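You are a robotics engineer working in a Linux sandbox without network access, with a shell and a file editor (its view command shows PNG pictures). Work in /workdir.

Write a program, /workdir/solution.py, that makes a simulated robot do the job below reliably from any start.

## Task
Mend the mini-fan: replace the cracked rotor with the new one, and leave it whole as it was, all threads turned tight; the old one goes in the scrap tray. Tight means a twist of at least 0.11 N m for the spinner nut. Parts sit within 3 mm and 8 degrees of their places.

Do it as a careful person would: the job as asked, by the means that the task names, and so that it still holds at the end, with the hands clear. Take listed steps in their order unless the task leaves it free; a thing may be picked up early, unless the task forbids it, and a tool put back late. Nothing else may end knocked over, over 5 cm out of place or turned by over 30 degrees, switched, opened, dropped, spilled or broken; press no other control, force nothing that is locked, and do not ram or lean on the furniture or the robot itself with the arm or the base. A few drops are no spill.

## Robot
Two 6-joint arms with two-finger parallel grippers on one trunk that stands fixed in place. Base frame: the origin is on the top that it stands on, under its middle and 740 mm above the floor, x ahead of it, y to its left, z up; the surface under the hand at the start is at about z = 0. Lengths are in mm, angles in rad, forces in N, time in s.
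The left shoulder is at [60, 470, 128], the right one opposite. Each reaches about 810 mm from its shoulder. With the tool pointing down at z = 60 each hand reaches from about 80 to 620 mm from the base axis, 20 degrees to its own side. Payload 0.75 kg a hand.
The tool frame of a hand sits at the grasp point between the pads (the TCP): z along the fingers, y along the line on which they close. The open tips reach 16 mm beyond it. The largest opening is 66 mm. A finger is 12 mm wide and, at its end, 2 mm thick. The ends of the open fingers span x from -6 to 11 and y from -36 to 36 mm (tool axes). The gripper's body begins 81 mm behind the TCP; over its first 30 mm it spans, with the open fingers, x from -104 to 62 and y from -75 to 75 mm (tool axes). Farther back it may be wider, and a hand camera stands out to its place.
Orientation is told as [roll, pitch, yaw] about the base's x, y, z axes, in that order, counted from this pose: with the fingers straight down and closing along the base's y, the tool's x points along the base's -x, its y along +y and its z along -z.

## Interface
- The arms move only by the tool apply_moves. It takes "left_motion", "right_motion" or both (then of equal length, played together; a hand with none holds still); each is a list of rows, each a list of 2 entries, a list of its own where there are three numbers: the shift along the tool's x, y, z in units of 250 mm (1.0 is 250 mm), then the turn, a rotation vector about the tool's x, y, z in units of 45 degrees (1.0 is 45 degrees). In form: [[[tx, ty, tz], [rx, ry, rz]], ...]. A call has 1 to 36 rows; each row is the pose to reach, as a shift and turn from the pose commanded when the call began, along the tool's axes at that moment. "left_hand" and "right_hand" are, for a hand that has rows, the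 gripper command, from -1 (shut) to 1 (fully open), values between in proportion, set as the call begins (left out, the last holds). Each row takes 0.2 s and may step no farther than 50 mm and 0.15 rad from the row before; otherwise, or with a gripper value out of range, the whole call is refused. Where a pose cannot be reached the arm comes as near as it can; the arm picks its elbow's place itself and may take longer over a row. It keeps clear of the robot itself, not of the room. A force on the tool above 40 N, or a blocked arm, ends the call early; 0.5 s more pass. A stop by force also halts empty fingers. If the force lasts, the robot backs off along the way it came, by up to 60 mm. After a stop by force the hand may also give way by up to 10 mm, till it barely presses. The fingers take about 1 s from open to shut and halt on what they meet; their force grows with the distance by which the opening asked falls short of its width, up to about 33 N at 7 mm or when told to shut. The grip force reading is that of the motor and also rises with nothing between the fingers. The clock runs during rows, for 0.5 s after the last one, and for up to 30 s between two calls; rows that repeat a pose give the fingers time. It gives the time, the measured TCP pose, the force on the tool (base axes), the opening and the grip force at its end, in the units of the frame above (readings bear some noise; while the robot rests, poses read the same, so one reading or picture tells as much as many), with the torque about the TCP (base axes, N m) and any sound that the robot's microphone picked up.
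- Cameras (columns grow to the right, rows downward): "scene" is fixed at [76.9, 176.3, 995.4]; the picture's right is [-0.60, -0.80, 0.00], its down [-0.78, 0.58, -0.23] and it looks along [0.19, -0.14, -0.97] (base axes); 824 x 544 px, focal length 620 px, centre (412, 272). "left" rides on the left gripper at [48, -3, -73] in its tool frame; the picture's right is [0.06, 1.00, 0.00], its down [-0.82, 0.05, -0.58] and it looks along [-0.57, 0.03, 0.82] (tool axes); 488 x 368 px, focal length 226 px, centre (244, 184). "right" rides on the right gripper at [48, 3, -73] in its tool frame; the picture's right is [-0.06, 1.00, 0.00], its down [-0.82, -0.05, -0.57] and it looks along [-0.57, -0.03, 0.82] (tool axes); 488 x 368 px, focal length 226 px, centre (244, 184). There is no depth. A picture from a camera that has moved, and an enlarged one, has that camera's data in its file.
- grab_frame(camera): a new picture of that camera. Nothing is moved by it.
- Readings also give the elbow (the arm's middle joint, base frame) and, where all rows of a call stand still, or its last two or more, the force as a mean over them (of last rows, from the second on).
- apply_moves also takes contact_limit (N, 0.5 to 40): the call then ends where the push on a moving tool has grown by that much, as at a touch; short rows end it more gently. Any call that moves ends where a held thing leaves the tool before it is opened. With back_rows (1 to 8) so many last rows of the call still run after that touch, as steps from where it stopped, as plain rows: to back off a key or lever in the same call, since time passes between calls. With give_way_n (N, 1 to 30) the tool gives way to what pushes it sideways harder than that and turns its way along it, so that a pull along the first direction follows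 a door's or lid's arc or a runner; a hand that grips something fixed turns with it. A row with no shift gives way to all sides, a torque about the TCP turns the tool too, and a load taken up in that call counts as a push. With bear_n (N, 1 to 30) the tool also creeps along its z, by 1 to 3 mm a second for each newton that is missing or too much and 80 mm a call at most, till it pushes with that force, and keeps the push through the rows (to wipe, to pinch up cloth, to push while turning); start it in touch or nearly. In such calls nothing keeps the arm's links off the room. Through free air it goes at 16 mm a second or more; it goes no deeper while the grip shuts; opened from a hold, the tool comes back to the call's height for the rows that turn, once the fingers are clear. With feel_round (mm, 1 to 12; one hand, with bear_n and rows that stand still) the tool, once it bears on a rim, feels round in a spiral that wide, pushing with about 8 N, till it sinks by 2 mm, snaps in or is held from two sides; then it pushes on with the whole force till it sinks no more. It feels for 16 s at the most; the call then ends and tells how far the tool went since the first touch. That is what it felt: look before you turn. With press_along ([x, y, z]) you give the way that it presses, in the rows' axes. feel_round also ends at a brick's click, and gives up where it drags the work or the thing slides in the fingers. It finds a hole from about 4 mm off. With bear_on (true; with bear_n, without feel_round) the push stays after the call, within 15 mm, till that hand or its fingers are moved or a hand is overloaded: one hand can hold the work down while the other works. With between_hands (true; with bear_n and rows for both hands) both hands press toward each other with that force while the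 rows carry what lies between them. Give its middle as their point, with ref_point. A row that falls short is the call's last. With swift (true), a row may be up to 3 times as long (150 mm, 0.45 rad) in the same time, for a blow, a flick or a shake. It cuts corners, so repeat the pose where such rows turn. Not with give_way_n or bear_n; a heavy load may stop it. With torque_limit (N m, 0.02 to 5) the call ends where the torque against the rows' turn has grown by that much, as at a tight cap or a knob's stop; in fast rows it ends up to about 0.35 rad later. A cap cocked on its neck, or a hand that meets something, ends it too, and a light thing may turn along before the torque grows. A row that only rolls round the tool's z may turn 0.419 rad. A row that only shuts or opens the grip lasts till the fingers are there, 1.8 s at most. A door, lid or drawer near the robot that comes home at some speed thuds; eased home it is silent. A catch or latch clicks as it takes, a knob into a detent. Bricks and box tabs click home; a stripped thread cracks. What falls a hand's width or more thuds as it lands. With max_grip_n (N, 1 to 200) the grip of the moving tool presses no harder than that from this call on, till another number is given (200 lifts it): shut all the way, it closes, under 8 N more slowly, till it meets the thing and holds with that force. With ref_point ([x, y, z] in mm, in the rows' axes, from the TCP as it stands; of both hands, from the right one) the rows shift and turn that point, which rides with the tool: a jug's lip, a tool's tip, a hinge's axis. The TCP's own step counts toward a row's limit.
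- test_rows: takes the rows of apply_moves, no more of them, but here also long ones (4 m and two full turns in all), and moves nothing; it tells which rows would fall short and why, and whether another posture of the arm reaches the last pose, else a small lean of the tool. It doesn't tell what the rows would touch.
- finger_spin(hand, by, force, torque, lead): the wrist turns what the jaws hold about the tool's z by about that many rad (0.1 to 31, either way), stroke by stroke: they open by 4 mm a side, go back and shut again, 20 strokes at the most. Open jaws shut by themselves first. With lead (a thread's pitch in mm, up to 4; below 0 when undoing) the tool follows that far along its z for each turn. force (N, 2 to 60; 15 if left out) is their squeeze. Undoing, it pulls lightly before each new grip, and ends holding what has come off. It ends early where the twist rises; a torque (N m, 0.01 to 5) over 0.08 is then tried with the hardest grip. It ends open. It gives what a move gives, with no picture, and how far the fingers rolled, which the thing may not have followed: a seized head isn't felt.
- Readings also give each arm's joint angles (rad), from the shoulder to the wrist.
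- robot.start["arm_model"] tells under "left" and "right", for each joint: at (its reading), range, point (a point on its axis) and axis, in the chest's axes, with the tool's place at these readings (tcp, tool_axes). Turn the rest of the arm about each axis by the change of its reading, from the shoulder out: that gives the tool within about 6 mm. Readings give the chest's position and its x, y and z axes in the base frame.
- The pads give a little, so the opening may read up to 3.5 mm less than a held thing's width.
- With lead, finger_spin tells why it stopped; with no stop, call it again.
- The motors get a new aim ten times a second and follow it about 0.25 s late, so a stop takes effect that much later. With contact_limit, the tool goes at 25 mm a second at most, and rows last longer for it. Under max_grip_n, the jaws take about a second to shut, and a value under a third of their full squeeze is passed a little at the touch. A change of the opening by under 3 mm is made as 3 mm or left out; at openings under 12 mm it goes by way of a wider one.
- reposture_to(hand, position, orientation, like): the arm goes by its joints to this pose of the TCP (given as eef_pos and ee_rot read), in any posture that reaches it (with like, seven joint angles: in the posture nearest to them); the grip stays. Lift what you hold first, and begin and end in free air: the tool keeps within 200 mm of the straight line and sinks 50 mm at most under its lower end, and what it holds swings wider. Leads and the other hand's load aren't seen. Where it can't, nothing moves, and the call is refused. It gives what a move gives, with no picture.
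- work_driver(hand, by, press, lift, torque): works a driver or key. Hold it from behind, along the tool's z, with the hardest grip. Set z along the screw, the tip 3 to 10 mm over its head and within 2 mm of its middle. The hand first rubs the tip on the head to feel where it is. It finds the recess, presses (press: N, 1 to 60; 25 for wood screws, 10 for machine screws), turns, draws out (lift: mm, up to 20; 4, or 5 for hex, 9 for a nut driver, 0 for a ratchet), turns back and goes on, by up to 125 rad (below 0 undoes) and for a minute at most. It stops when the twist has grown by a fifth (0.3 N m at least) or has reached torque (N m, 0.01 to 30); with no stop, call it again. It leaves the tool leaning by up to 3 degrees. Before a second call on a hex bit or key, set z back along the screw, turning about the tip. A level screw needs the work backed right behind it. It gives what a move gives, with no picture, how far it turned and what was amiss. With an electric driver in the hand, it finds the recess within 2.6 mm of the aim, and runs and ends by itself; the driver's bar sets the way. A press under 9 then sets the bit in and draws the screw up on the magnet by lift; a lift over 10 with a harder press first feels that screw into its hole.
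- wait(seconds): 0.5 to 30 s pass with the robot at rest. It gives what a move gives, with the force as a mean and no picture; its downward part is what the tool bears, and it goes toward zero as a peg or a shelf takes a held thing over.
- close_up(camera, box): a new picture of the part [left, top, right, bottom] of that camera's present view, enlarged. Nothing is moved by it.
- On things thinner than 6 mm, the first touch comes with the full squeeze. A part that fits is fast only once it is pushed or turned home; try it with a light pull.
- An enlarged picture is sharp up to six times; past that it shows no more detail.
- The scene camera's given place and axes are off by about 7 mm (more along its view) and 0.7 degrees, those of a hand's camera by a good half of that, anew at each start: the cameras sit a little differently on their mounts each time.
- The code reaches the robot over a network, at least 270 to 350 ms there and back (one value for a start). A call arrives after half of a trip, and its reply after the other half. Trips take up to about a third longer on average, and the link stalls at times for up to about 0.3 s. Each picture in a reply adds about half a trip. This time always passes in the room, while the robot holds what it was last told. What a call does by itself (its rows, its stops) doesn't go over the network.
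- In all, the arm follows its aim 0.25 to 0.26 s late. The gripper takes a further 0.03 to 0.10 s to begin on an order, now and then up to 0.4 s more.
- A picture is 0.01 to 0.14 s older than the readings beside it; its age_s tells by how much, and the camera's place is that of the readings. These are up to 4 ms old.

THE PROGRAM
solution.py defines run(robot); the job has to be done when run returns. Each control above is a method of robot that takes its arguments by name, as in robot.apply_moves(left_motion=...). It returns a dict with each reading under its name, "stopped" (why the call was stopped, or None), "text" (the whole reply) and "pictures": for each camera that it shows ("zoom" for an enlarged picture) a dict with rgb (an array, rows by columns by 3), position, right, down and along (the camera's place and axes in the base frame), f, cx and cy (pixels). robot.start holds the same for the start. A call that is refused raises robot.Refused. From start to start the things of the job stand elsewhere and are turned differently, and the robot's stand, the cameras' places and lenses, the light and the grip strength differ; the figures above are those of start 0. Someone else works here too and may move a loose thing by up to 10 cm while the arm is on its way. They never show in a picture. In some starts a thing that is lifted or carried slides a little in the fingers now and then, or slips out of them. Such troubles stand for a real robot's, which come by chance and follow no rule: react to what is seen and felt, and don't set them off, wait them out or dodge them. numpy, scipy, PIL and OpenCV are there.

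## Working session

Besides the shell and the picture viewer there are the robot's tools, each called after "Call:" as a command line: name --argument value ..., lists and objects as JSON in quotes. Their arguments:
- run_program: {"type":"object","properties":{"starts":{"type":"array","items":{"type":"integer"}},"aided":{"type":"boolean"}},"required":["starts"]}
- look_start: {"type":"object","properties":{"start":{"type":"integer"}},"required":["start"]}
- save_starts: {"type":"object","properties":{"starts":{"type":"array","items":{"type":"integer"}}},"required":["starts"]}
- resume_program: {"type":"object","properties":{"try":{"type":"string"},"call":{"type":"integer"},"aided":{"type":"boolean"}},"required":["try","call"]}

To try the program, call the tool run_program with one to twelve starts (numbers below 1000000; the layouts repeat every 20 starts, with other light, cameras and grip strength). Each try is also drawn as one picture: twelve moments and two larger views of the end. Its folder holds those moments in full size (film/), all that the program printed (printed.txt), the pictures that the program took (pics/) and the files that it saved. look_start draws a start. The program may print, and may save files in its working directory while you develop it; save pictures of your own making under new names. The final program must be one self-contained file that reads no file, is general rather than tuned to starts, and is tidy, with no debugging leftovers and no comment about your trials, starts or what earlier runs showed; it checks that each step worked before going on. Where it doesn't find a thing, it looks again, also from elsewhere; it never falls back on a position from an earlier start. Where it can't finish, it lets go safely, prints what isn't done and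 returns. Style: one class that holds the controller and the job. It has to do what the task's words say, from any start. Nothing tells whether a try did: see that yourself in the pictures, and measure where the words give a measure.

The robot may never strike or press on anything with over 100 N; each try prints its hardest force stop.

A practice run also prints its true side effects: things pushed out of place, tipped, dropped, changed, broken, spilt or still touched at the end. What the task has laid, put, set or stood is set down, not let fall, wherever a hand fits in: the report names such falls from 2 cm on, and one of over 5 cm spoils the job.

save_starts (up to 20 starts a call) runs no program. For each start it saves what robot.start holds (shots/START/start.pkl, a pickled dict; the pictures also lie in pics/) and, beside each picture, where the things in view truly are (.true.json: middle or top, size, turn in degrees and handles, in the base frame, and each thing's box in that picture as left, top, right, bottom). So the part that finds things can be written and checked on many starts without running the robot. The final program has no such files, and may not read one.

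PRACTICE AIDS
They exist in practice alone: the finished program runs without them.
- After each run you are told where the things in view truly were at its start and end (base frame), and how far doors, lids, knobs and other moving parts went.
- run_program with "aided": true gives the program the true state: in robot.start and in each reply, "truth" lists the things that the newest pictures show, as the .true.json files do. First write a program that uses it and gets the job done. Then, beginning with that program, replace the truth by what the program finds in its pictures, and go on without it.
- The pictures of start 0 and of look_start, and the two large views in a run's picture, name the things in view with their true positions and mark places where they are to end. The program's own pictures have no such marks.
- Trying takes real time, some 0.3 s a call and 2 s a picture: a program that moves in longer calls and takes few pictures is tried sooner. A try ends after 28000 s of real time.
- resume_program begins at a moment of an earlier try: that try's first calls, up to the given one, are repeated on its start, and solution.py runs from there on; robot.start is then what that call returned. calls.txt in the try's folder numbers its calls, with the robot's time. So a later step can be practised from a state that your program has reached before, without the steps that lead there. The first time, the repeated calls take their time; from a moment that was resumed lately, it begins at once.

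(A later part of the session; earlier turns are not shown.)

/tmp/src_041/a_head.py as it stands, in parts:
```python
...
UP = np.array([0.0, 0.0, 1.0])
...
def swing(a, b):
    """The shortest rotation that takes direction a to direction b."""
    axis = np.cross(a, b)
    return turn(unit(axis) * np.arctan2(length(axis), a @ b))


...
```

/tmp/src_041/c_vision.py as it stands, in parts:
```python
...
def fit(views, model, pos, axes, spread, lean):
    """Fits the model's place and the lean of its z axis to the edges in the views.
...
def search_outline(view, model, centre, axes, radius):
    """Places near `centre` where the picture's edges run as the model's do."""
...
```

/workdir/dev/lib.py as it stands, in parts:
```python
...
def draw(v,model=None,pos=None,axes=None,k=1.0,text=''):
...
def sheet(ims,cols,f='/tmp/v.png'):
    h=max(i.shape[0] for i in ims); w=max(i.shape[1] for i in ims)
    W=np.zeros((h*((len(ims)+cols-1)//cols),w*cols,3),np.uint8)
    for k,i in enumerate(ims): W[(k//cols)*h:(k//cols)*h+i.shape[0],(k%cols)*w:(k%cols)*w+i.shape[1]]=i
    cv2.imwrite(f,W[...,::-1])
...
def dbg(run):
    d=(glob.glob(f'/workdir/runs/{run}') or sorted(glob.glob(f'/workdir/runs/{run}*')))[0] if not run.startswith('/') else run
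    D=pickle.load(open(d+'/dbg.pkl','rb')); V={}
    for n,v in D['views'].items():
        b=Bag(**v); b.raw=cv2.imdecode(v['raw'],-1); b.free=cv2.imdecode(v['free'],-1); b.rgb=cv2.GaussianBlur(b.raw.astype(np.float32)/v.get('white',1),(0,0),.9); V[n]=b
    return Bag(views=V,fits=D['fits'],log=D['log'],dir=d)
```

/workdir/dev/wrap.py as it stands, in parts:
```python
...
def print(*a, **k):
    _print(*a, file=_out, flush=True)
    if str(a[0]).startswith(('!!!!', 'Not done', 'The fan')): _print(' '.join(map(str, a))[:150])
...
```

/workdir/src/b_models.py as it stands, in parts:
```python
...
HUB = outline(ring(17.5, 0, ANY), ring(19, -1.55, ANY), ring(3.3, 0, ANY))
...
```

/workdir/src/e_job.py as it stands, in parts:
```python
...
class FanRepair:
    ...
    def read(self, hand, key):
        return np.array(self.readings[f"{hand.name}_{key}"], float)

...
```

View /workdir/runs/043_start26/film.png

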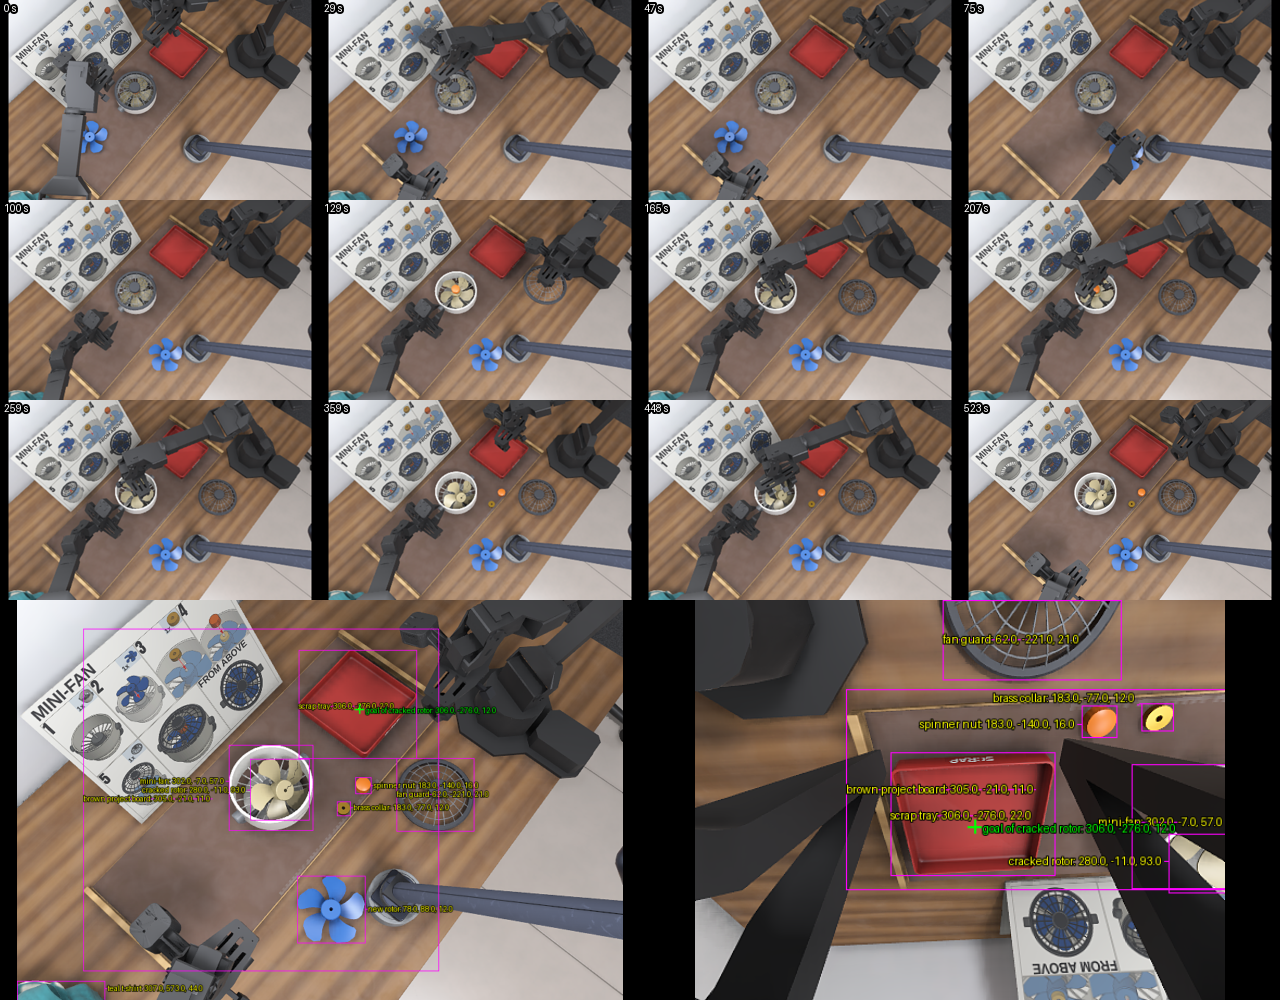

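```bash
cd /workdir; grep -n -E '^!!!!|^====' runs/043_start25/log.txt | cut -c1-200; n=$(grep -n "didn't close on the collar" runs/043_start25/log.txt | head -1 | cut -d: -f1); sed -n "$((n-14)),$((n+16))p" runs/043_start25/log.txt | cut -c1-220
```

```text
1:==== survey from call 0 t=0.0
37:==== pass_new_rotor from call 26 t=51.3
38:==== steady_fan from call 26 t=51.3
50:==== remove_guard from call 35 t=70.0
68:!!!!  the guard left the fingers @ remove_guard:1161 park:989 set_down:983 touch_down:970 travel:587 reach:555 move:536 send:508
74:==== remove_guard from call 54 t=102.7
92:==== remove_nut from call 68 t=123.7
170:==== remove_collar from call 136 t=261.2
179:!!!!  the fingers didn't close on the collar @ remove_collar:1197 lift_off:1503 lift_off:1192 grasp:918 shut_on:912
185:==== remove_collar from call 146 t=276.5
198:!!!!  the collar left the fingers @ remove_collar:1197 lift_off:1507 drop:1496 set_gap:593 send:508
204:==== remove_collar from call 160 t=296.8
213:!!!!  the collar isn't on the shaft @ remove_collar:1197 lift_off:1503 lift_off:1191 over_shaft:1066 measure_on_fan:1059
219:==== remove_collar from call 167 t=305.8
268:!!!!  the collar wasn't found @ remove_collar:1198 park:988 take:924 find:810
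     fit#132 NUT s=0.99/77 pos=[183.3 168.4  51.3] d=[-0.1  0.3  0.3] ax=[-1.8 -0.6] tool=[0.  0.2 6.2] lean=[ 2.1 -0.5]
133 l move<touch_down<set_down p=[185.1 168.7  47.9] e=[ 0.8  1.  -0.5] q6=1.16 F=[-0.4 -0.6  2.2] Mz=0.01 gap=28.1 {'contact_limit': 8}  
134 l move<touch_down<set_down p=[185.  168.4  27.5] e=[ 0.7  0.7 15.1] q6=1.15 F=[-1.2  3.1  6.4] Mz=0.0 gap=28.1 {'contact_limit': 4} stopped in row 11 (left hand): the force on the tool changed by as much as was asked
135 l move<release<set_down p=[185.  169.4  27.7] e=[0.  1.  0.2] q6=1.15 F=[-0.3  1.3 -0.6] Mz=-0.02 gap=42.1   
136 l move<reach<release p=[187.8 168.5  59.1] e=[ 1.6 -1.   1.9] q6=1.15 F=[-1.  -0.4 -3.4] Mz=0.0 gap=42.1   
==== remove_collar from call 136 t=261.2
137 l move<reach<travel p=[189.5 168.6 133.9] e=[ 1.7  0.1 -0.4] q6=1.15 F=[-0.8  0.1 -3. ] Mz=0.05 gap=42.1   
138 l move<reach<travel p=[307.   39.4 130.9] e=[ 0.4  0.7 -3.4] q6=1.06 F=[-3.4  5.5 -1.8] Mz=0.02 gap=39.2   
     truth new[274,268,20]y120t0 collar[305,41,92]y-91t0 nut[184,171,16]y78t0 guard[63,243,21]y-90t0 cra[308,41,76]y-91t0 mini-fan[305,41,57]y-91t0
     fit#139 RIM s=1.00/144 pos=[305.4  39.5  93.6] d=[-1.3  0.8 -0.1] ax=[-0.2 -0.3] tool=[ 1.2  0.  37.3] lean=[ 0.8 -0. ]
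     truth new[274,268,20]y120t0 collar[305,41,92]y-91t0 nut[184,171,16]y78t0 guard[63,243,21]y-90t0 cra[308,41,76]y-91t0 mini-fan[305,41,57]y-91t0
     fit#140 COLLAR s=0.92/108 pos=[305.3  39.3  95.9] d=[ 0.  -0.  -0.3] ax=[-0.   0.1] tool=[ 1.4 -0.  35. ] lean=[ 0.9 -0. ]
141 l move<straddle<grasp p=[307.8  38.6 105.1] e=[ 1.1 -0.7 -0.8] q6=1.07 F=[ 1.  -1.6  2. ] Mz=0.0 gap=39.2   
142 l set_gap<shut_on<grasp p=[307.7  39.2 103.8] q6=1.07 F=[ 0.9 -1.8  2.4] Mz=-0.02 gap=35.3   
!!!!  the fingers didn't close on the collar @ remove_collar:1197 lift_off:1503 lift_off:1192 grasp:918 shut_on:912
remove_collar: the fingers didn't close on the collar
143 l move<back_off<recover p=[307.6  39.3 103.4] e=[-0.1  0.1 -0.4] q6=1.07 F=[-0.1 -1.5  1.7] Mz=-0.02 gap=47.2   
144 l move<reach<back_off p=[307.1  39.5 145.8] e=[-0.1  0.6 -2.6] q6=1.06 F=[-0.5  0.9 -2. ] Mz=0.02 gap=47.2   
145 r set_gap<ease_hold<recover p=[293.  -49.3  71.5] q6=-2.25 F=[-0.7 -0.2  0.4] Mz=0.02 gap=30.2   
146 r set_gap<ease_hold<recover p=[293.  -49.4  71.5] q6=-2.25 F=[-2.1 -3.6  0.7] Mz=0.12 gap=21.2   
==== remove_collar from call 146 t=276.5
147 l move<reach<travel p=[304.6  38.9 134.5] e=[-0.6 -0.4  0.3] q6=1.07 F=[ 3.3 -6.2  1.1] Mz=-0.04 gap=40.0   
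     truth new[274,268,20]y120t0 collar[305,41,92]y-106t0 nut[184,171,16]y78t0 guard[63,243,21]y-90t0 cra[308,40,76]y-106t0 mini-fan[305,41,57]y-91t0
     fit#148 RIM s=0.99/147 pos=[305.5  39.2  93.5] d=[ 0.2 -0.1 -0.1] ax=[-0.  0.] tool=[-0.8  0.4 40.9] lean=[-0.  -0.3]
     truth new[274,268,20]y120t0 collar[305,41,92]y-106t0 nut[184,171,16]y78t0 guard[63,243,21]y-90t0 cra[308,40,76]y-106t0 mini-fan[305,41,57]y-91t0
     fit#149 COLLAR s=0.90/107 pos=[305.7  39.5  96. ] d=[ 0.2  0.2 -0.1] ax=[-0.   0.1] tool=[-1.2  0.7 38.5] lean=[ 0.  -0.1]
150 l move<straddle<grasp p=[307.9  39.6 107.4] e=[0.7 0.1 1.4] q6=1.06 F=[-1.9  1.4  0.3] Mz=-0.04 gap=40.0   
151 l move<straddle<grasp p=[306.9  39.4 106.5] e=[-0.3 -0.1  0.5] q6=1.07 F=[ 0.6 -1.1  1.7] Mz=0.0 gap=40.0   
152 l set_gap<shut_on<grasp p=[306.8  39.3 105.5] q6=1.07 F=[ 1.7 -1.9  4.3] Mz=0.03 gap=23.0   
153 l move<reach<lift_off p=[306.1  39.6 135.5] e=[-0.7  0.3 -2. ] q6=1.06 F=[-0.3  1.1 -2.9] Mz=0.01 gap=23.0   
154 l move<reach<drop p=[295.8  46.2 137.1] e=[-0.3 -1.4  1.6] q6=1.08 F=[ 3.  -6.   1.6] Mz=0.0 gap=23.0   
```

```bash
cd /workdir; cat dev/lib.py | head -70; n=$(grep -n "left the fingers" runs/043_start26/log.txt | head -1 | cut -d: -f1); sed -n "$n,$((n+40))p" runs/043_start26/log.txt | cut -c1-200
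```

```text
import pickle,glob,sys,json
for _f in('a_head','b_models','c_vision'): exec(compile(open(f'/workdir/src/{_f}.py').read(),_f,'exec'))
np.set_printoptions(precision=2,suppress=True,linewidth=200)
def mount(h):
    s=SIDE[h]; return np.array([47.7,-2.8*s,-73.35]),Rotation.from_matrix([[.06*s,.998,0],[-.817,.049*s,-.575],[-.574,.0345*s,.818]]).as_matrix()
def load(f,dm=np.zeros(3),tool=False):
    p=pickle.load(open(f,'rb')); h=p['cam']
    if h=='scene': v=make_view(p); v.p=p; return v
    m,C=mount(h); R=C.T@camera_axes(p); R=R.T; tcp=np.array(p['position'])-R@m
    v=make_view(p,m+dm,C) if tool else make_view(p,tcp+R@(m+dm),C@R.T)
    v.R=R; v.tcp=tcp; v.gap=p['state'][h+'_finger_gap']; v.h=h; v.p=p
    return v
def truth(v,name):
    t=v.p['truth']; t=t['things'] if isinstance(t,dict) else t
    for x in t:
        if x['name']==name and 'centre' in x: return x
def runs(pat): return sorted(glob.glob('/workdir/runs/'+pat),key=lambda x:(x.split('/')[-1][:3],int(x.split('start')[-1])))
def draw(v,model=None,pos=None,axes=None,k=1.0,text=''):
    g=min(2.2,235/np.percentile(v.rgb,99.5))
    im=cv2.resize(np.clip(v.rgb*g,0,255).astype(np.uint8),None,fx=k,fy=k,interpolation=cv2.INTER_CUBIC)
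    fr=cv2.resize(v.free,im.shape[1::-1]); cv2.drawContours(im,cv2.findContours(fr,cv2.RETR_LIST,cv2.CHAIN_APPROX_SIMPLE)[0],-1,(0,200,255),1)
    if model is not None:
        if np.ndim(axes)==1: axes=swing(UP,axes)
        e=find_edges(v,model,pos,axes,1)
        if e:
            ok=((np.abs(e.offset)<1.1)&(e.weight>0)).any(1)
            for (u,x),o in zip((e.pixels+0.5)*k,ok): cv2.circle(im,(int(u),int(x)),1,(0,255,0) if o else (255,0,255),-1)
    cv2.putText(im,text,(4,14),0,0.5,(255,255,0),1)
    return im
def sheet(ims,cols,f='/tmp/v.png'):
    h=max(i.shape[0] for i in ims); w=max(i.shape[1] for i in ims)
    W=np.zeros((h*((len(ims)+cols-1)//cols),w*cols,3),np.uint8)
    for k,i in enumerate(ims): W[(k//cols)*h:(k//cols)*h+i.shape[0],(k%cols)*w:(k%cols)*w+i.shape[1]]=i
    cv2.imwrite(f,W[...,::-1])
import functools,os
@functools.lru_cache(None)
def shift(d,h):
    f=f'{d}/p_{h}_f66.pkl'
    if not os.path.exists(f): f=f'/workdir/runs/014_start3/p_col0z.pkl' if h=='left' else '/workdir/runs/007_start3/p_side_h0.pkl'
    v=load(f,tool=True); F=fit([v],finger_outline(v.gap),np.zeros(3),np.eye(3),6,0.003); return -F.pos
def L(d,tag,tool=False):
    if not d.startswith('/'): d='/workdir/runs/'+d
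    f=f'{d}/p_{tag}.pkl'; h=pickle.load(open(f,'rb'))['cam']
    if h=='scene': return load(f)
    v=load(f,shift(d,h),tool)
    for b in finger_blocks(v.gap): hide(v,b if tool else v.tcp+b@v.R.T)
    return v
def heat(items,rs,zs):
    """items: (view,pos,axis). returns maps [near,far,all] x [edge,wire]"""
    a=np.linspace(0,2*np.pi,120,endpoint=False); n=np.c_[np.cos(a),np.sin(a),0*a]
    H=np.zeros((3,2,len(zs),len(rs))); C=np.zeros((3,len(zs),len(rs)))
    for v,pos,axis in items:
        R=swing(UP,axis); N=n@R.T; lum=v.rgb.mean()+15
        for iz,z in enumerate(zs):
            P=pos+z*axis+rs[:,None,None]*N[None]; uv=project(v,P); t=unit(project(v,P+.1*np.cross(axis,N))-uv); ac=np.stack([t[...,1],-t[...,0]],-1)
            ok=sample(v.free,uv)>0; f=np.sum(N*unit(v.position-P),-1)
            g=np.sqrt(((sample(v.rgb,uv+ac*.7)-sample(v.rgb,uv-ac*.7))**2).mean(-1))/lum
            w=max(1,round(.9*v.f/np.linalg.norm(pos-v.position)+.5)); wr=(2*sample(v.rgb,uv)-sample(v.rgb,uv+ac*w)-sample(v.rgb,uv-ac*w)).mean(-1)/lum
            for k,m in enumerate((ok&(f>.05),ok&(f<-.05),ok)):
                H[k,0,iz]+=(np.tanh(g/.15)*m).sum(1); H[k,1,iz]+=(np.tanh(wr/.3)*m).sum(1); C[k,iz]+=m.sum(1)
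    return H/(C[:,None]+1)
def showheat(H,rs,zs,f='/tmp/v.png',which=((0,0),(1,0),(2,0),(2,1))):
    import matplotlib; matplotlib.use('Agg'); import matplotlib.pyplot as plt
    fig,ax=plt.subplots(2,2,figsize=(17,9))
    for a,(k,j) in zip(ax.ravel(),which):
        a.imshow(H[k,j],origin='lower',extent=[rs[0],rs[-1],zs[0],zs[-1]],aspect='auto',cmap='turbo'); a.set_title(['near','far','all'][k]+' '+['edge','wire'][j]); a.minorticks_on()
    plt.tight_layout(); plt.savefig(f,dpi=90)
def showheat(H,rs,zs,f='/tmp/v.png',which=((0,0),(1,0),(2,0),(2,1))):
    ims=[]
    for k,j in which:
!!!!  the cracked rotor left the fingers @ remove_old_rotor:1207 lift_off:1507 drop:1496 set_gap:593 send:508
remove_old_rotor: the cracked rotor left the fingers
177 r move<back_off<recover p=[302.8 -20.4 149.8] e=[ 0.2 -0.4  1.1] q6=1.07 F=[-0.2 -0.3 -2.4] Mz=-0.01 gap=12.0   
178 r move<reach<back_off p=[303.6 -20.7 197.7] e=[ 0.1 -0.7  2.9] q6=1.07 F=[-4.1 -6.1 -3. ] Mz=0.0 gap=12.0   
179 l set_gap<ease_hold<recover p=[313.9  77.9  85.6] q6=-2.19 F=[-0.3 -0.3  0. ] Mz=0.06 gap=30.4   
180 l set_gap<ease_hold<recover p=[313.9  78.   85.6] q6=-2.19 F=[-0.3  1.6  1.1] Mz=0.0 gap=21.4   
==== remove_old_rotor from call 180 t=351.6
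181 r move<reach<travel p=[ 265.1 -275.2  136.2] e=[1.1 0.8 3.7] q6=0.72 F=[2.4 3.1 1.8] Mz=-0.04 gap=65.5   
182 r move<reach<travel p=[ 264.3 -276.   108.1] e=[ 0.3  0.  -1.9] q6=0.72 F=[ 0.  -0.2  1.4] Mz=0.02 gap=65.5   
     truth new[78,88,12]y-140t0 guard[62,-221,21]y-93t0 cra[278,-3,94]y-94t47 mini-fan[303,-11,57]y-92t0
184 r move<reach<travel p=[ 262.6 -276.5  133. ] e=[-1.7 -0.5  0.5] q6=0.72 F=[ 0.9  0.2 -2.4] Mz=0.01 gap=65.5   
185 r move<reach<travel p=[308.6 -66.6 145.4] e=[  4.4 -50.5  12.9] q6=1.01 F=[0.7 2.3 6.2] Mz=0.02 gap=46.5  stopped in row 12 (right hand): the force on the tool passed its limit at 40 N (the readin
!!!!  the right hand was stopped on its way @ remove_old_rotor:1207 lift_off:1503 lift_off:1191 over_shaft:1065 travel:587 reach:556
remove_old_rotor: the right hand was stopped on its way
186 r move<back_off<recover p=[310.8 -68.8 146.1] e=[ 2.2 -2.2  0.7] q6=1.01 F=[ 1.3 -0.8  6.7] Mz=0.01 gap=57.7   
187 r move<reach<back_off p=[309.4 -69.7 191.3] e=[-1.  -1.5  0.2] q6=1.02 F=[-2.1 -4.2 -2.6] Mz=0.02 gap=58.4   
188 l set_gap<ease_hold<recover p=[319.3  87.3  80.7] q6=-2.18 F=[ 0.7  0.3 -0.6] Mz=-0.04 gap=30.4   
189 l set_gap<ease_hold<recover p=[319.2  87.4  80.6] q6=-2.18 F=[ 0.3 -1.9  0.6] Mz=0.15 gap=21.4   
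==== remove_old_rotor from call 189 t=369.4
190 r move<reach<travel p=[ 263.6 -276.6  138.7] e=[ 1.6 -0.6  6.2] q6=0.72 F=[2.6 3.1 0.1] Mz=-0.02 gap=66.0   
191 r move<reach<travel p=[ 262.4 -275.6  109.3] e=[ 0.4  0.4 -0.7] q6=0.72 F=[0.1 0.2 1.6] Mz=-0.01 gap=66.0   
     truth new[78,88,12]y-140t0 guard[62,-221,21]y-93t0 cra[280,-16,94]y-91t41 mini-fan[302,-9,57]y-96t0
193 r move<reach<travel p=[ 261.9 -275.6  133.9] e=[-0.5  0.   1.4] q6=0.72 F=[ 0.8  0.5 -2. ] Mz=0.01 gap=66.0   
194 r move<reach<travel p=[303.  -14.7 126.6] e=[-1.2  1.4 -5.9] q6=1.07 F=[-3.6 -6.2 -2.7] Mz=-0.02 gap=52.0   
     truth new[78,88,12]y-140t0 guard[62,-221,21]y-93t0 cra[280,-13,93]y-90t41 mini-fan[302,-8,57]y-96t0
     fit#195 RIM s=0.99/149 pos=[302.7 -13.6  91.8] d=[-1.5  2.5 -0.1] ax=[ 0.2 -0. ] tool=[-0.1  1.3 34.7] lean=[-0.  -0.5]
     truth new[78,88,12]y-140t0 guard[62,-221,21]y-93t0 cra[280,-13,93]y-90t41 mini-fan[302,-8,57]y-96t0
     fit#196 HUB s=0.11/24 pos=[306.1  -9.8  83.6] d=[ 3.3  3.9 -2.7] ax=[ 0.6 -0. ] tool=[-3.4  5.2 42.8] lean=[-0.6 -0.5]
     fit#196 HUB s=0.20/37 pos=[316.4 -28.8  88.3] d=[  0.7 -10.1   2. ] ax=[ 0.6 -2.3] tool=[-13.8 -13.8  38.3] lean=[-0.6 -2.8]
     fit#196 HUB s=0.13/28 pos=[316.3 -29.5  82.7] d=[ 5.1 -6.3 -3.7] ax=[-0.9  0.4] tool=[-13.6 -14.5  43.9] lean=[ 0.9 -0.1]
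     fit#196 HUB s=0.14/27 pos=[311.  -32.6  80.5] d=[ 4.9 -5.5 -5.9] ax=[ 1.5 -4.3] tool=[ -8.4 -17.6  46.1] lean=[-1.5 -4.8]
!!!!  the cracked rotor isn't on the shaft @ remove_old_rotor:1207 lift_off:1503 lift_off:1191 over_shaft:1066 measure_on_fan:1059
remove_old_rotor: the cracked rotor isn't on the shaft
197 r move<back_off<recover p=[302.6 -14.3 126.7] e=[-0.4  0.4  0.1] q6=1.07 F=[-2.2 -5.8 -1.5] Mz=-0.02 gap=63.9   
198 r move<reach<back_off p=[302.4 -14.2 169.4] e=[-0.2 -0.2 -2.3] q6=1.07 F=[-3.9 -5.2 -1.3] Mz=0.01 gap=63.9   
199 l set_gap<ease_hold<recover p=[320.   87.7  80.7] q6=-2.18 F=[ 0.7 -0.1  1.3] Mz=-0.09 gap=30.4   
200 l set_gap<ease_hold<recover p=[320.   87.8  80.6] q6=-2.17 F=[0.  0.6 1.2] Mz=0.02 gap=21.4   
==== remove_old_rotor from call 200 t=388.3
201 r move<reach<travel p=[ 262.7 -278.2  136.4] e=[ 0.7 -2.2  4. ] q6=0.71 F=[2.9 2.8 1. ] Mz=-0.02 gap=63.9   
202 r move<reach<travel p=[ 263.2 -275.7  110.1] e=[1.2 0.3 0.1] q6=0.72 F=[ 0.1 -0.1  1.6] Mz=0.02 gap=63.9   
     truth new[78,88,12]y-140t0 guard[62,-221,21]y-93t0 cra[280,-12,93]y-91t41 mini-fan[302,-8,57]y-96t0
```

```bash
cd /workdir; for s in 24 26; do n=$(grep -n "isn't on the shaft" runs/043_start$s/log.txt | head -1 | cut -d: -f1); sed -n "$n,\$p" runs/043_start$s/log.txt | grep -v -E "back_off|ease_hold" | head -40 | cut -c1-150 | awk '!s[$0]++' | head -24; echo; done; sed -n 70,120p dev/lib.py | cut -c1-220
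```

```text
!!!!  the cracked rotor isn't on the shaft @ remove_old_rotor:1207 lift_off:1503 lift_off:1191 over_shaft:1066 measure_on_fan:1059
remove_old_rotor: the cracked rotor isn't on the shaft
==== remove_old_rotor from call 200 t=380.5
201 r move<reach<travel p=[ 313.9 -272.8  135.7] e=[-0.1  1.2  2.5] q6=0.62 F=[3.6 2.2 0.7] Mz=0.03 gap=64.1   
202 r move<reach<travel p=[ 314.1 -274.8  110. ] e=[ 0.1 -0.8  0. ] q6=0.62 F=[-0.2  0.7  1.4] Mz=-0.01 gap=64.1   
     truth new[134,36,12]y-81t0 guard[115,-230,21]y-89t0 cra[350,23,92]y-90t47 mini-fan[350,-5,57]y-93t0
204 r move<reach<travel p=[ 312.8 -275.4  164.2] e=[-1.3 -0.6  0. ] q6=0.62 F=[ 1.4 -0.2 -2.3] Mz=0.02 gap=64.1   
205 r move<reach<travel p=[335.2  -2.5 194.1] e=[ 3.   0.8 -3.2] q6=1.10 F=[-3.3 -7.3 -2.6] Mz=0.08 gap=64.1   
     fit#206 HUB s=0.44/94 pos=[327.5  35.2 140.1] d=[-2.4  0.4  6.9] ax=[-2.   0.8] tool=[21.2 37.9 49.8] lean=[-12.3   0.3]
     fit#206 HUB s=0.43/92 pos=[359.3  19.5 137. ] d=[-4.2 -0.2  3.8] ax=[-0.3  3.9] tool=[-8.9 22.5 60.8] lean=[-13.9   3.4]
     fit#206 HUB s=0.43/91 pos=[327.6  35.3 139.9] d=[-7.8 -1.3  6.7] ax=[-3.1  0.6] tool=[21.1 38.  50. ] lean=[-11.3   0.1]
207 r move<reach<travel p=[314.    0.5 192.7] e=[ 0.7  1.5 -6.5] q6=2.27 F=[6.1 9.3 3.5] Mz=-0.02 gap=64.1   
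     truth new[134,36,12]y-81t0 collar[235,-81,12]y-85t0 guard[115,-230,21]y-89t0 cra[351,23,92]y-90t47 mini-fan[350,-5,57]y-93t0
     fit#208 HUB s=0.39/82 pos=[312.8  10.  131.8] d=[ 0.   0.  -1.4] ax=[ 0.8 -1.5] tool=[10.9  1.1 60.9] lean=[-2.2 -0.3]
     fit#208 HUB s=0.37/79 pos=[304.   20.1 136.1] d=[-0.3  0.   2.9] ax=[ 0.5 -0.9] tool=[23.4 -3.5 56.5] lean=[-1.5 -0.4]
     fit#208 HUB s=0.38/80 pos=[340.3  40.8 130.6] d=[-1.1 -0.6 -2.5] ax=[-0.8 -0.7] tool=[29.7 37.8 61.6] lean=[-0.9 -1.5]
209 r move<reach<travel p=[312.2  33.6 192.6] e=[-0.1 -0.6 -0.8] q6=1.21 F=[3.8 9.5 2.4] Mz=-0.07 gap=64.1   
     truth new[134,36,12]y-81t0 guard[115,-230,21]y-89t0 cra[351,23,92]y-90t47 mini-fan[350,-5,57]y-93t0
     fit#210 HUB s=0.39/82 pos=[356.7  23.7 129.1] d=[ 4.1 -0.9 -4. ] ax=[1.2 1.5] tool=[-14.6  -9.8  76.1] lean=[-24.5   1.2]
     fit#210 HUB s=0.43/91 pos=[314.6  43.8 142. ] d=[-5.   2.4  8.8] ax=[-7.3  3. ] tool=[18.5 10.2 47. ] lean=[-16.6   2.6]
     fit#210 HUB s=0.41/86 pos=[313.5  44.2 142.8] d=[ 1.8 -1.7  9.6] ax=[-2.7  1.4] tool=[19.2 10.6 45.9] lean=[-21.    1.1]
211 r move<reach<travel p=[310.    0.  203.3] e=[-0.5 -0.5  4.1] q6=1.08 F=[-3.6 -5.8 -1.2] Mz=-0.01 gap=64.1   
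     truth new[134,36,12]y-81t0 nut[234,-138,16]y-130t0 guard[115,-230,21]y-89t0 cra[351,23,92]y-90t47 mini-fan[350,-5,57]y-93t0
     fit#212 HUB s=0.42/90 pos=[291.4   6.1 139.5] d=[-1.4  0.5  6.3] ax=[-0.3  0.3] tool=[18.9  5.4 63.7] lean=[-0.   0.7]

!!!!  the cracked rotor isn't on the shaft @ remove_old_rotor:1207 lift_off:1503 lift_off:1191 over_shaft:1066 measure_on_fan:1059
remove_old_rotor: the cracked rotor isn't on the shaft
==== remove_old_rotor from call 200 t=388.3
201 r move<reach<travel p=[ 262.7 -278.2  136.4] e=[ 0.7 -2.2  4. ] q6=0.71 F=[2.9 2.8 1. ] Mz=-0.02 gap=63.9   
202 r move<reach<travel p=[ 263.2 -275.7  110.1] e=[1.2 0.3 0.1] q6=0.72 F=[ 0.1 -0.1  1.6] Mz=0.02 gap=63.9   
     truth new[78,88,12]y-140t0 guard[62,-221,21]y-93t0 cra[280,-12,93]y-91t41 mini-fan[302,-8,57]y-96t0
204 r move<reach<travel p=[ 260.2 -277.   165. ] e=[-3.  -1.3  1.6] q6=0.73 F=[ 0.7  0.6 -1.9] Mz=-0.01 gap=63.9   
205 r move<reach<travel p=[304.7 -10.4 195.9] e=[ 0.4  3.2 -2.5] q6=1.08 F=[-3.9 -8.1 -3. ] Mz=0.01 gap=63.9   
     fit#206 HUB s=0.51/108 pos=[306.5 -22.5 139.1] d=[-3.   0.1  6.7] ax=[ 1.  -4.5] tool=[ -2.6 -11.8  56.3] lean=[-0.5 -5. ]
     fit#206 HUB s=0.35/74 pos=[291.   15.  134.2] d=[-0.6 -0.5  1.8] ax=[2.2 1.6] tool=[13.  25.7 61.1] lean=[-1.7  1.2]
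     fit#206 HUB s=0.50/106 pos=[306.6 -22.5 138.9] d=[-7.9  2.9  6.5] ax=[ 0.9 -4.4] tool=[ -2.7 -11.8  56.5] lean=[-0.4 -4.8]
207 r move<reach<travel p=[266.9 -22.3 191.3] e=[ 2.7 -0.6 -7.1] q6=1.13 F=[3.6 7.3 2.3] Mz=0.03 gap=63.9   
     fit#208 HUB s=0.45/96 pos=[266.1 -52.7 133.1] d=[ 0.  -1.2  0.7] ax=[ 0.4 -1.6] tool=[  0.1 -29.8  58.2] lean=[-0.2 -2.4]
     fit#208 HUB s=0.47/86 pos=[281.1   7.5 138.5] d=[-4.  -3.9  6.2] ax=[-3.3 -2.7] tool=[-14.8  30.3  51.9] lean=[ 3.6 -3.4]
     fit#208 HUB s=0.37/79 pos=[250.5   9.2 131.4] d=[-0.4  0.  -1. ] ax=[-1.1 -1.5] tool=[15.8 32.1 59.1] lean=[ 1.4 -2.3]
209 r move<reach<travel p=[297.8 -17.4 197.9] e=[-1.1 -1.1 -0.5] q6=1.08 F=[-1.9 -3.5 -0.5] Mz=0.0 gap=63.9   
     fit#210 HUB s=0.38/81 pos=[287.9  13.3 139.4] d=[-2.3 -1.3  7. ] ax=[3.5 4.9] tool=[ 9.8 30.4 58.1] lean=[-3.4  4.7]
     fit#210 HUB s=0.51/108 pos=[303.4 -22.2 143. ] d=[-5.8  1.4 10.6] ax=[-0.7 -0.2] tool=[-5.5 -5.2 54.5] lean=[ 0.8 -0.4]
     fit#210 HUB s=0.47/99 pos=[305.2 -23.4 139.7] d=[-9.1  3.   7.3] ax=[-0.8 -4.5] tool=[-7.3 -6.4 57.9] lean=[ 0.9 -4.7]
211 r move<reach<travel p=[268.  -26.5 195.8] e=[ 1.2  3.2 -2.6] q6=1.12 F=[3.6 6.3 2.3] Mz=0.01 gap=63.9   
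     fit#212 HUB s=0.44/93 pos=[267.5 -54.5 134.1] d=[ 0.5 -1.2  1.7] ax=[-2.2  1.3] tool=[ -0.2 -28.2  61.6] lean=[2.4 1.4]
     fit#212 HUB s=0.44/79 pos=[281.5   8.8 137.9] d=[-4.  -1.4  5.6] ax=[-3.6  0. ] tool=[-14.1  35.1  57.9] lean=[3.8 0.1]
     fit#212 HUB s=0.35/74 pos=[251.7   9.4 131.9] d=[-0.2  1.  -0.5] ax=[ 1.  -0.8] tool=[15.7 35.7 64.1] lean=[-0.8 -0.7]
213 r move<reach<travel p=[302.7 -14.7 187.1] e=[-1.6 -1.1  3.3] q6=1.07 F=[-3.8 -6.1 -2.7] Mz=-0.03 gap=63.9   

    for k,j in which:
        a=H[k,j][::-1]; a=(np.clip(a/a.max(),0,1)*255).astype(np.uint8); W,Ht=800,400
        im=cv2.applyColorMap(cv2.resize(a,(W,Ht),interpolation=cv2.INTER_LINEAR),cv2.COLORMAP_TURBO)[...,::-1].copy()
        for r in rs:
            if abs(r/5-round(r/5))<1e-6: x=int((r-rs[0]+.5*(rs[1]-rs[0]))/(rs[-1]-rs[0]+rs[1]-rs[0])*W); cv2.line(im,(x,Ht-8),(x,Ht),(255,255,255)); cv2.putText(im,f'{r:.0f}',(x-8,Ht-10),0,.4,(255,255,255))
        for z in zs:
            if abs(z/5-round(z/5))<1e-6: y=Ht-int((z-zs[0]+.5*(zs[1]-zs[0]))/(zs[-1]-zs[0]+zs[1]-zs[0])*Ht); cv2.line(im,(0,y),(8,y),(255,255,255)); cv2.putText(im,f'{z:.0f}',(10,y+4),0,.4,(255,255,255))
        cv2.putText(im,['near','far','all'][k]+' '+['edge','wire'][j],(60,14),0,.5,(255,255,255)); ims.append(im)
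    sheet(ims,2,f)
def build(spec): return outline(*[ring(*s) for s in spec])
def bundle(groups,spec,fixed,reaches=(3,2,1.5,1,.7,.5,.5),prior=3.):
    """groups: list of [views,pos,axis]; fixed: set of (ring index,0/1)"""
    spec=[list(s) for s in spec]; K=len(spec); s0=np.array([s[:2] for s in spec],float).ravel()
    for reach in reaches:
        M=build(spec); own=np.concatenate([np.full(len(ring(*s)['side']),i) for i,s in enumerate(spec)])
        A=[];Y=[];W=[];O=[]; n=2*K+5*len(groups)
        for gi,(V,pos,axis,*_) in enumerate(groups):
            R=swing(UP,axis)
            for v in V:
                e=find_edges(v,M,pos,R,reach)
                if not e: continue
                J=np.zeros((len(e.index),n)); J[:,2*K+5*gi:2*K+5*gi+3]=e.slope[:,:3]; J[:,2*K+5*gi+3:2*K+5*gi+5]=e.slope[:,3:]@R[:,:2]
                i=np.arange(len(e.index)); J[i,2*own[e.index]]=np.sum(e.slope[:,:3]*(M['normal'][e.index]@R.T),1); J[i,2*own[e.index]+1]=e.slope[:,:3]@axis
                A.append(J);Y.append(e.offset);W.append(e.weight);O.append(own[e.index])
        A,Y,W,O=np.vstack(A),np.vstack(Y),np.vstack(W),np.concatenate(O); x=np.zeros(n)
        pr=np.r_[np.full(2*K,1/prior**2),np.full(n-2*K,1e-3)]
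        for a,b in fixed: pr[2*a+b]=1e8
        cur=np.r_[np.array([s[:2] for s in spec]).ravel()-s0,np.zeros(n-2*K)]
        for tol in np.geomspace(max(2,reach*3),1.5,12):
            m=Y-(A@x)[:,None]; t=W/(1+(m/tol*2)**2)**2; k=t.argmax(1); i=np.arange(len(k)); t=t[i,k]; y=np.where(W[i,k]>0,Y[i,k],0)
            H=A.T@(A*t[:,None])+np.diag(pr); x=np.linalg.solve(H,A.T@(t*y)-pr*cur)
        for j,s in enumerate(spec): s[0]+=x[2*j]; s[1]+=x[2*j+1]
        for gi,g in enumerate(groups):
            d=x[2*K+5*gi:][:5]; R=swing(UP,g[2]); g[1]=g[1]+d[:3]; g[2]=turn(R[:,:2]@d[3:])@g[2]
    sd=np.sqrt(np.diag(np.linalg.inv(H)))
    for j,s in enumerate(spec): print(f'ring({s[0]:.2f}, {s[1]:.2f}, {s[2:]})  sd {sd[2*j]:.2f} {sd[2*j+1]:.2f} inl {((np.abs(m[i,k])<1.1)&(t>0))[O==j].mean():.2f} n {(O==j).sum()}')
    return spec
def dbg(run):
    d=(glob.glob(f'/workdir/runs/{run}') or sorted(glob.glob(f'/workdir/runs/{run}*')))[0] if not run.startswith('/') else run
    D=pickle.load(open(d+'/dbg.pkl','rb')); V={}
    for n,v in D['views'].items():
        b=Bag(**v); b.raw=cv2.imdecode(v['raw'],-1); b.free=cv2.imdecode(v['free'],-1); b.rgb=cv2.GaussianBlur(b.raw.astype(np.float32)/v.get('white',1),(0,0),.9); V[n]=b
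    return Bag(views=V,fits=D['fits'],log=D['log'],dir=d)
```

```bash
cd /workdir; cat > /tmp/t.py <<'E'
exec(open('/workdir/dev/lib.py').read())
import time
ims=[]
for run,ns,c in (('043_start24',(206,208,210),(350,-5,105)),('043_start26',(206,208,210),(302,-10,105))):
    D=dbg(run)
    for n in ns:
        v=D.views[n]; best=[]; t0=time.time()
        for tilt in (0.4,0.75):
            for a in np.linspace(0,2*np.pi,8,endpoint=False):
                axis=np.array([np.sin(tilt)*np.cos(a),np.sin(tilt)*np.sin(a),np.cos(tilt)]); axes=swing(UP,axis)
                for sc,pl in search_outline(v,HUB,np.array(c,float),axes,55)[:1]:
                    best.append((sc,pl,axes))
        best.sort(key=lambda b:-b[0]); t1=time.time()
        Fs=[(fit([v],HUB,pl,axes,8,0.2),sc) for sc,pl,axes in best[:4]]
        for F,sc in Fs: print(run,n,f'{sc:.2f} s={F.score:.2f}/{F.count}',F.pos,F.axis,np.degrees(np.arccos(F.axis[2])).round())
        print(round(t1-t0,2))
        F=max(Fs,key=lambda f:f[0].score)[0]
        ims.append(draw(v,HUB,F.pos,F.axis,1.0,f'{run} {n}'))
sheet(ims,3)
E
python3 /tmp/t.py
```

```text
043_start24 206 0.48 s=0.93/197 [344.97  34.9   97.23] [-0.12  0.7   0.71] 45.0
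043_start24 206 0.45 s=0.93/197 [345.03  34.93  97.1 ] [-0.12  0.7   0.71] 45.0
043_start24 206 0.45 s=0.53/112 [325.65  31.15 141.99] [-0.42 -0.62  0.66] 49.0
043_start24 206 0.45 s=0.39/83 [327.08  29.18 143.12] [-0.29 -0.83  0.47] 62.0
0.49
043_start24 208 0.49 s=0.46/97 [306.82   2.87  99.61] [-0.45  0.34  0.83] 34.0
043_start24 208 0.47 s=0.48/102 [306.72   2.78 103.54] [-0.48  0.2   0.85] 31.0
043_start24 208 0.47 s=0.86/182 [347.6   33.42  96.92] [-0.11  0.7   0.71] 45.0
043_start24 208 0.46 s=0.87/185 [347.52  33.44  97.36] [-0.11  0.7   0.71] 45.0
0.48
043_start24 210 0.47 s=0.85/180 [344.16  34.33  96.01] [-0.14  0.7   0.7 ] 46.0
043_start24 210 0.43 s=0.86/182 [343.57  34.35  96.92] [-0.13  0.7   0.7 ] 46.0
043_start24 210 0.42 s=0.84/178 [343.52  34.35  96.99] [-0.13  0.7   0.7 ] 46.0
043_start24 210 0.39 s=0.63/134 [340.46  30.47  98.43] [-0.64 -0.67  0.37] 68.0
0.48
043_start26 206 0.66 s=0.82/174 [270.85 -17.5   97.65] [-0.65 -0.09  0.76] 41.0
043_start26 206 0.59 s=0.83/175 [270.85 -17.51  97.68] [-0.64 -0.1   0.76] 41.0
043_start26 206 0.57 s=0.81/172 [270.84 -17.49  97.78] [-0.65 -0.09  0.76] 41.0
043_start26 206 0.48 s=0.58/124 [272.03 -18.67  96.69] [-0.56 -0.18  0.81] 36.0
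0.51
043_start26 208 0.74 s=0.80/170 [270.33 -17.54  97.94] [-0.66 -0.09  0.75] 42.0
043_start26 208 0.70 s=0.80/170 [270.36 -17.57  97.87] [-0.66 -0.1   0.75] 42.0
043_start26 208 0.67 s=0.78/166 [270.25 -17.52  98.16] [-0.66 -0.08  0.74] 42.0
043_start26 208 0.61 s=0.62/131 [270.89 -17.61 103.35] [ 0.07 -0.03  1.  ] 5.0
0.49
043_start26 210 0.68 s=0.77/163 [270.76 -17.36  97.02] [-0.64 -0.09  0.76] 40.0
043_start26 210 0.61 s=0.77/163 [270.74 -17.37  97.14] [-0.64 -0.1   0.76] 40.0
043_start26 210 0.57 s=0.77/163 [270.72 -17.35  97.35] [-0.64 -0.09  0.76] 40.0
043_start26 210 0.50 s=0.77/164 [270.7  -17.39  97.56] [-0.64 -0.1   0.76] 40.0
0.5
```

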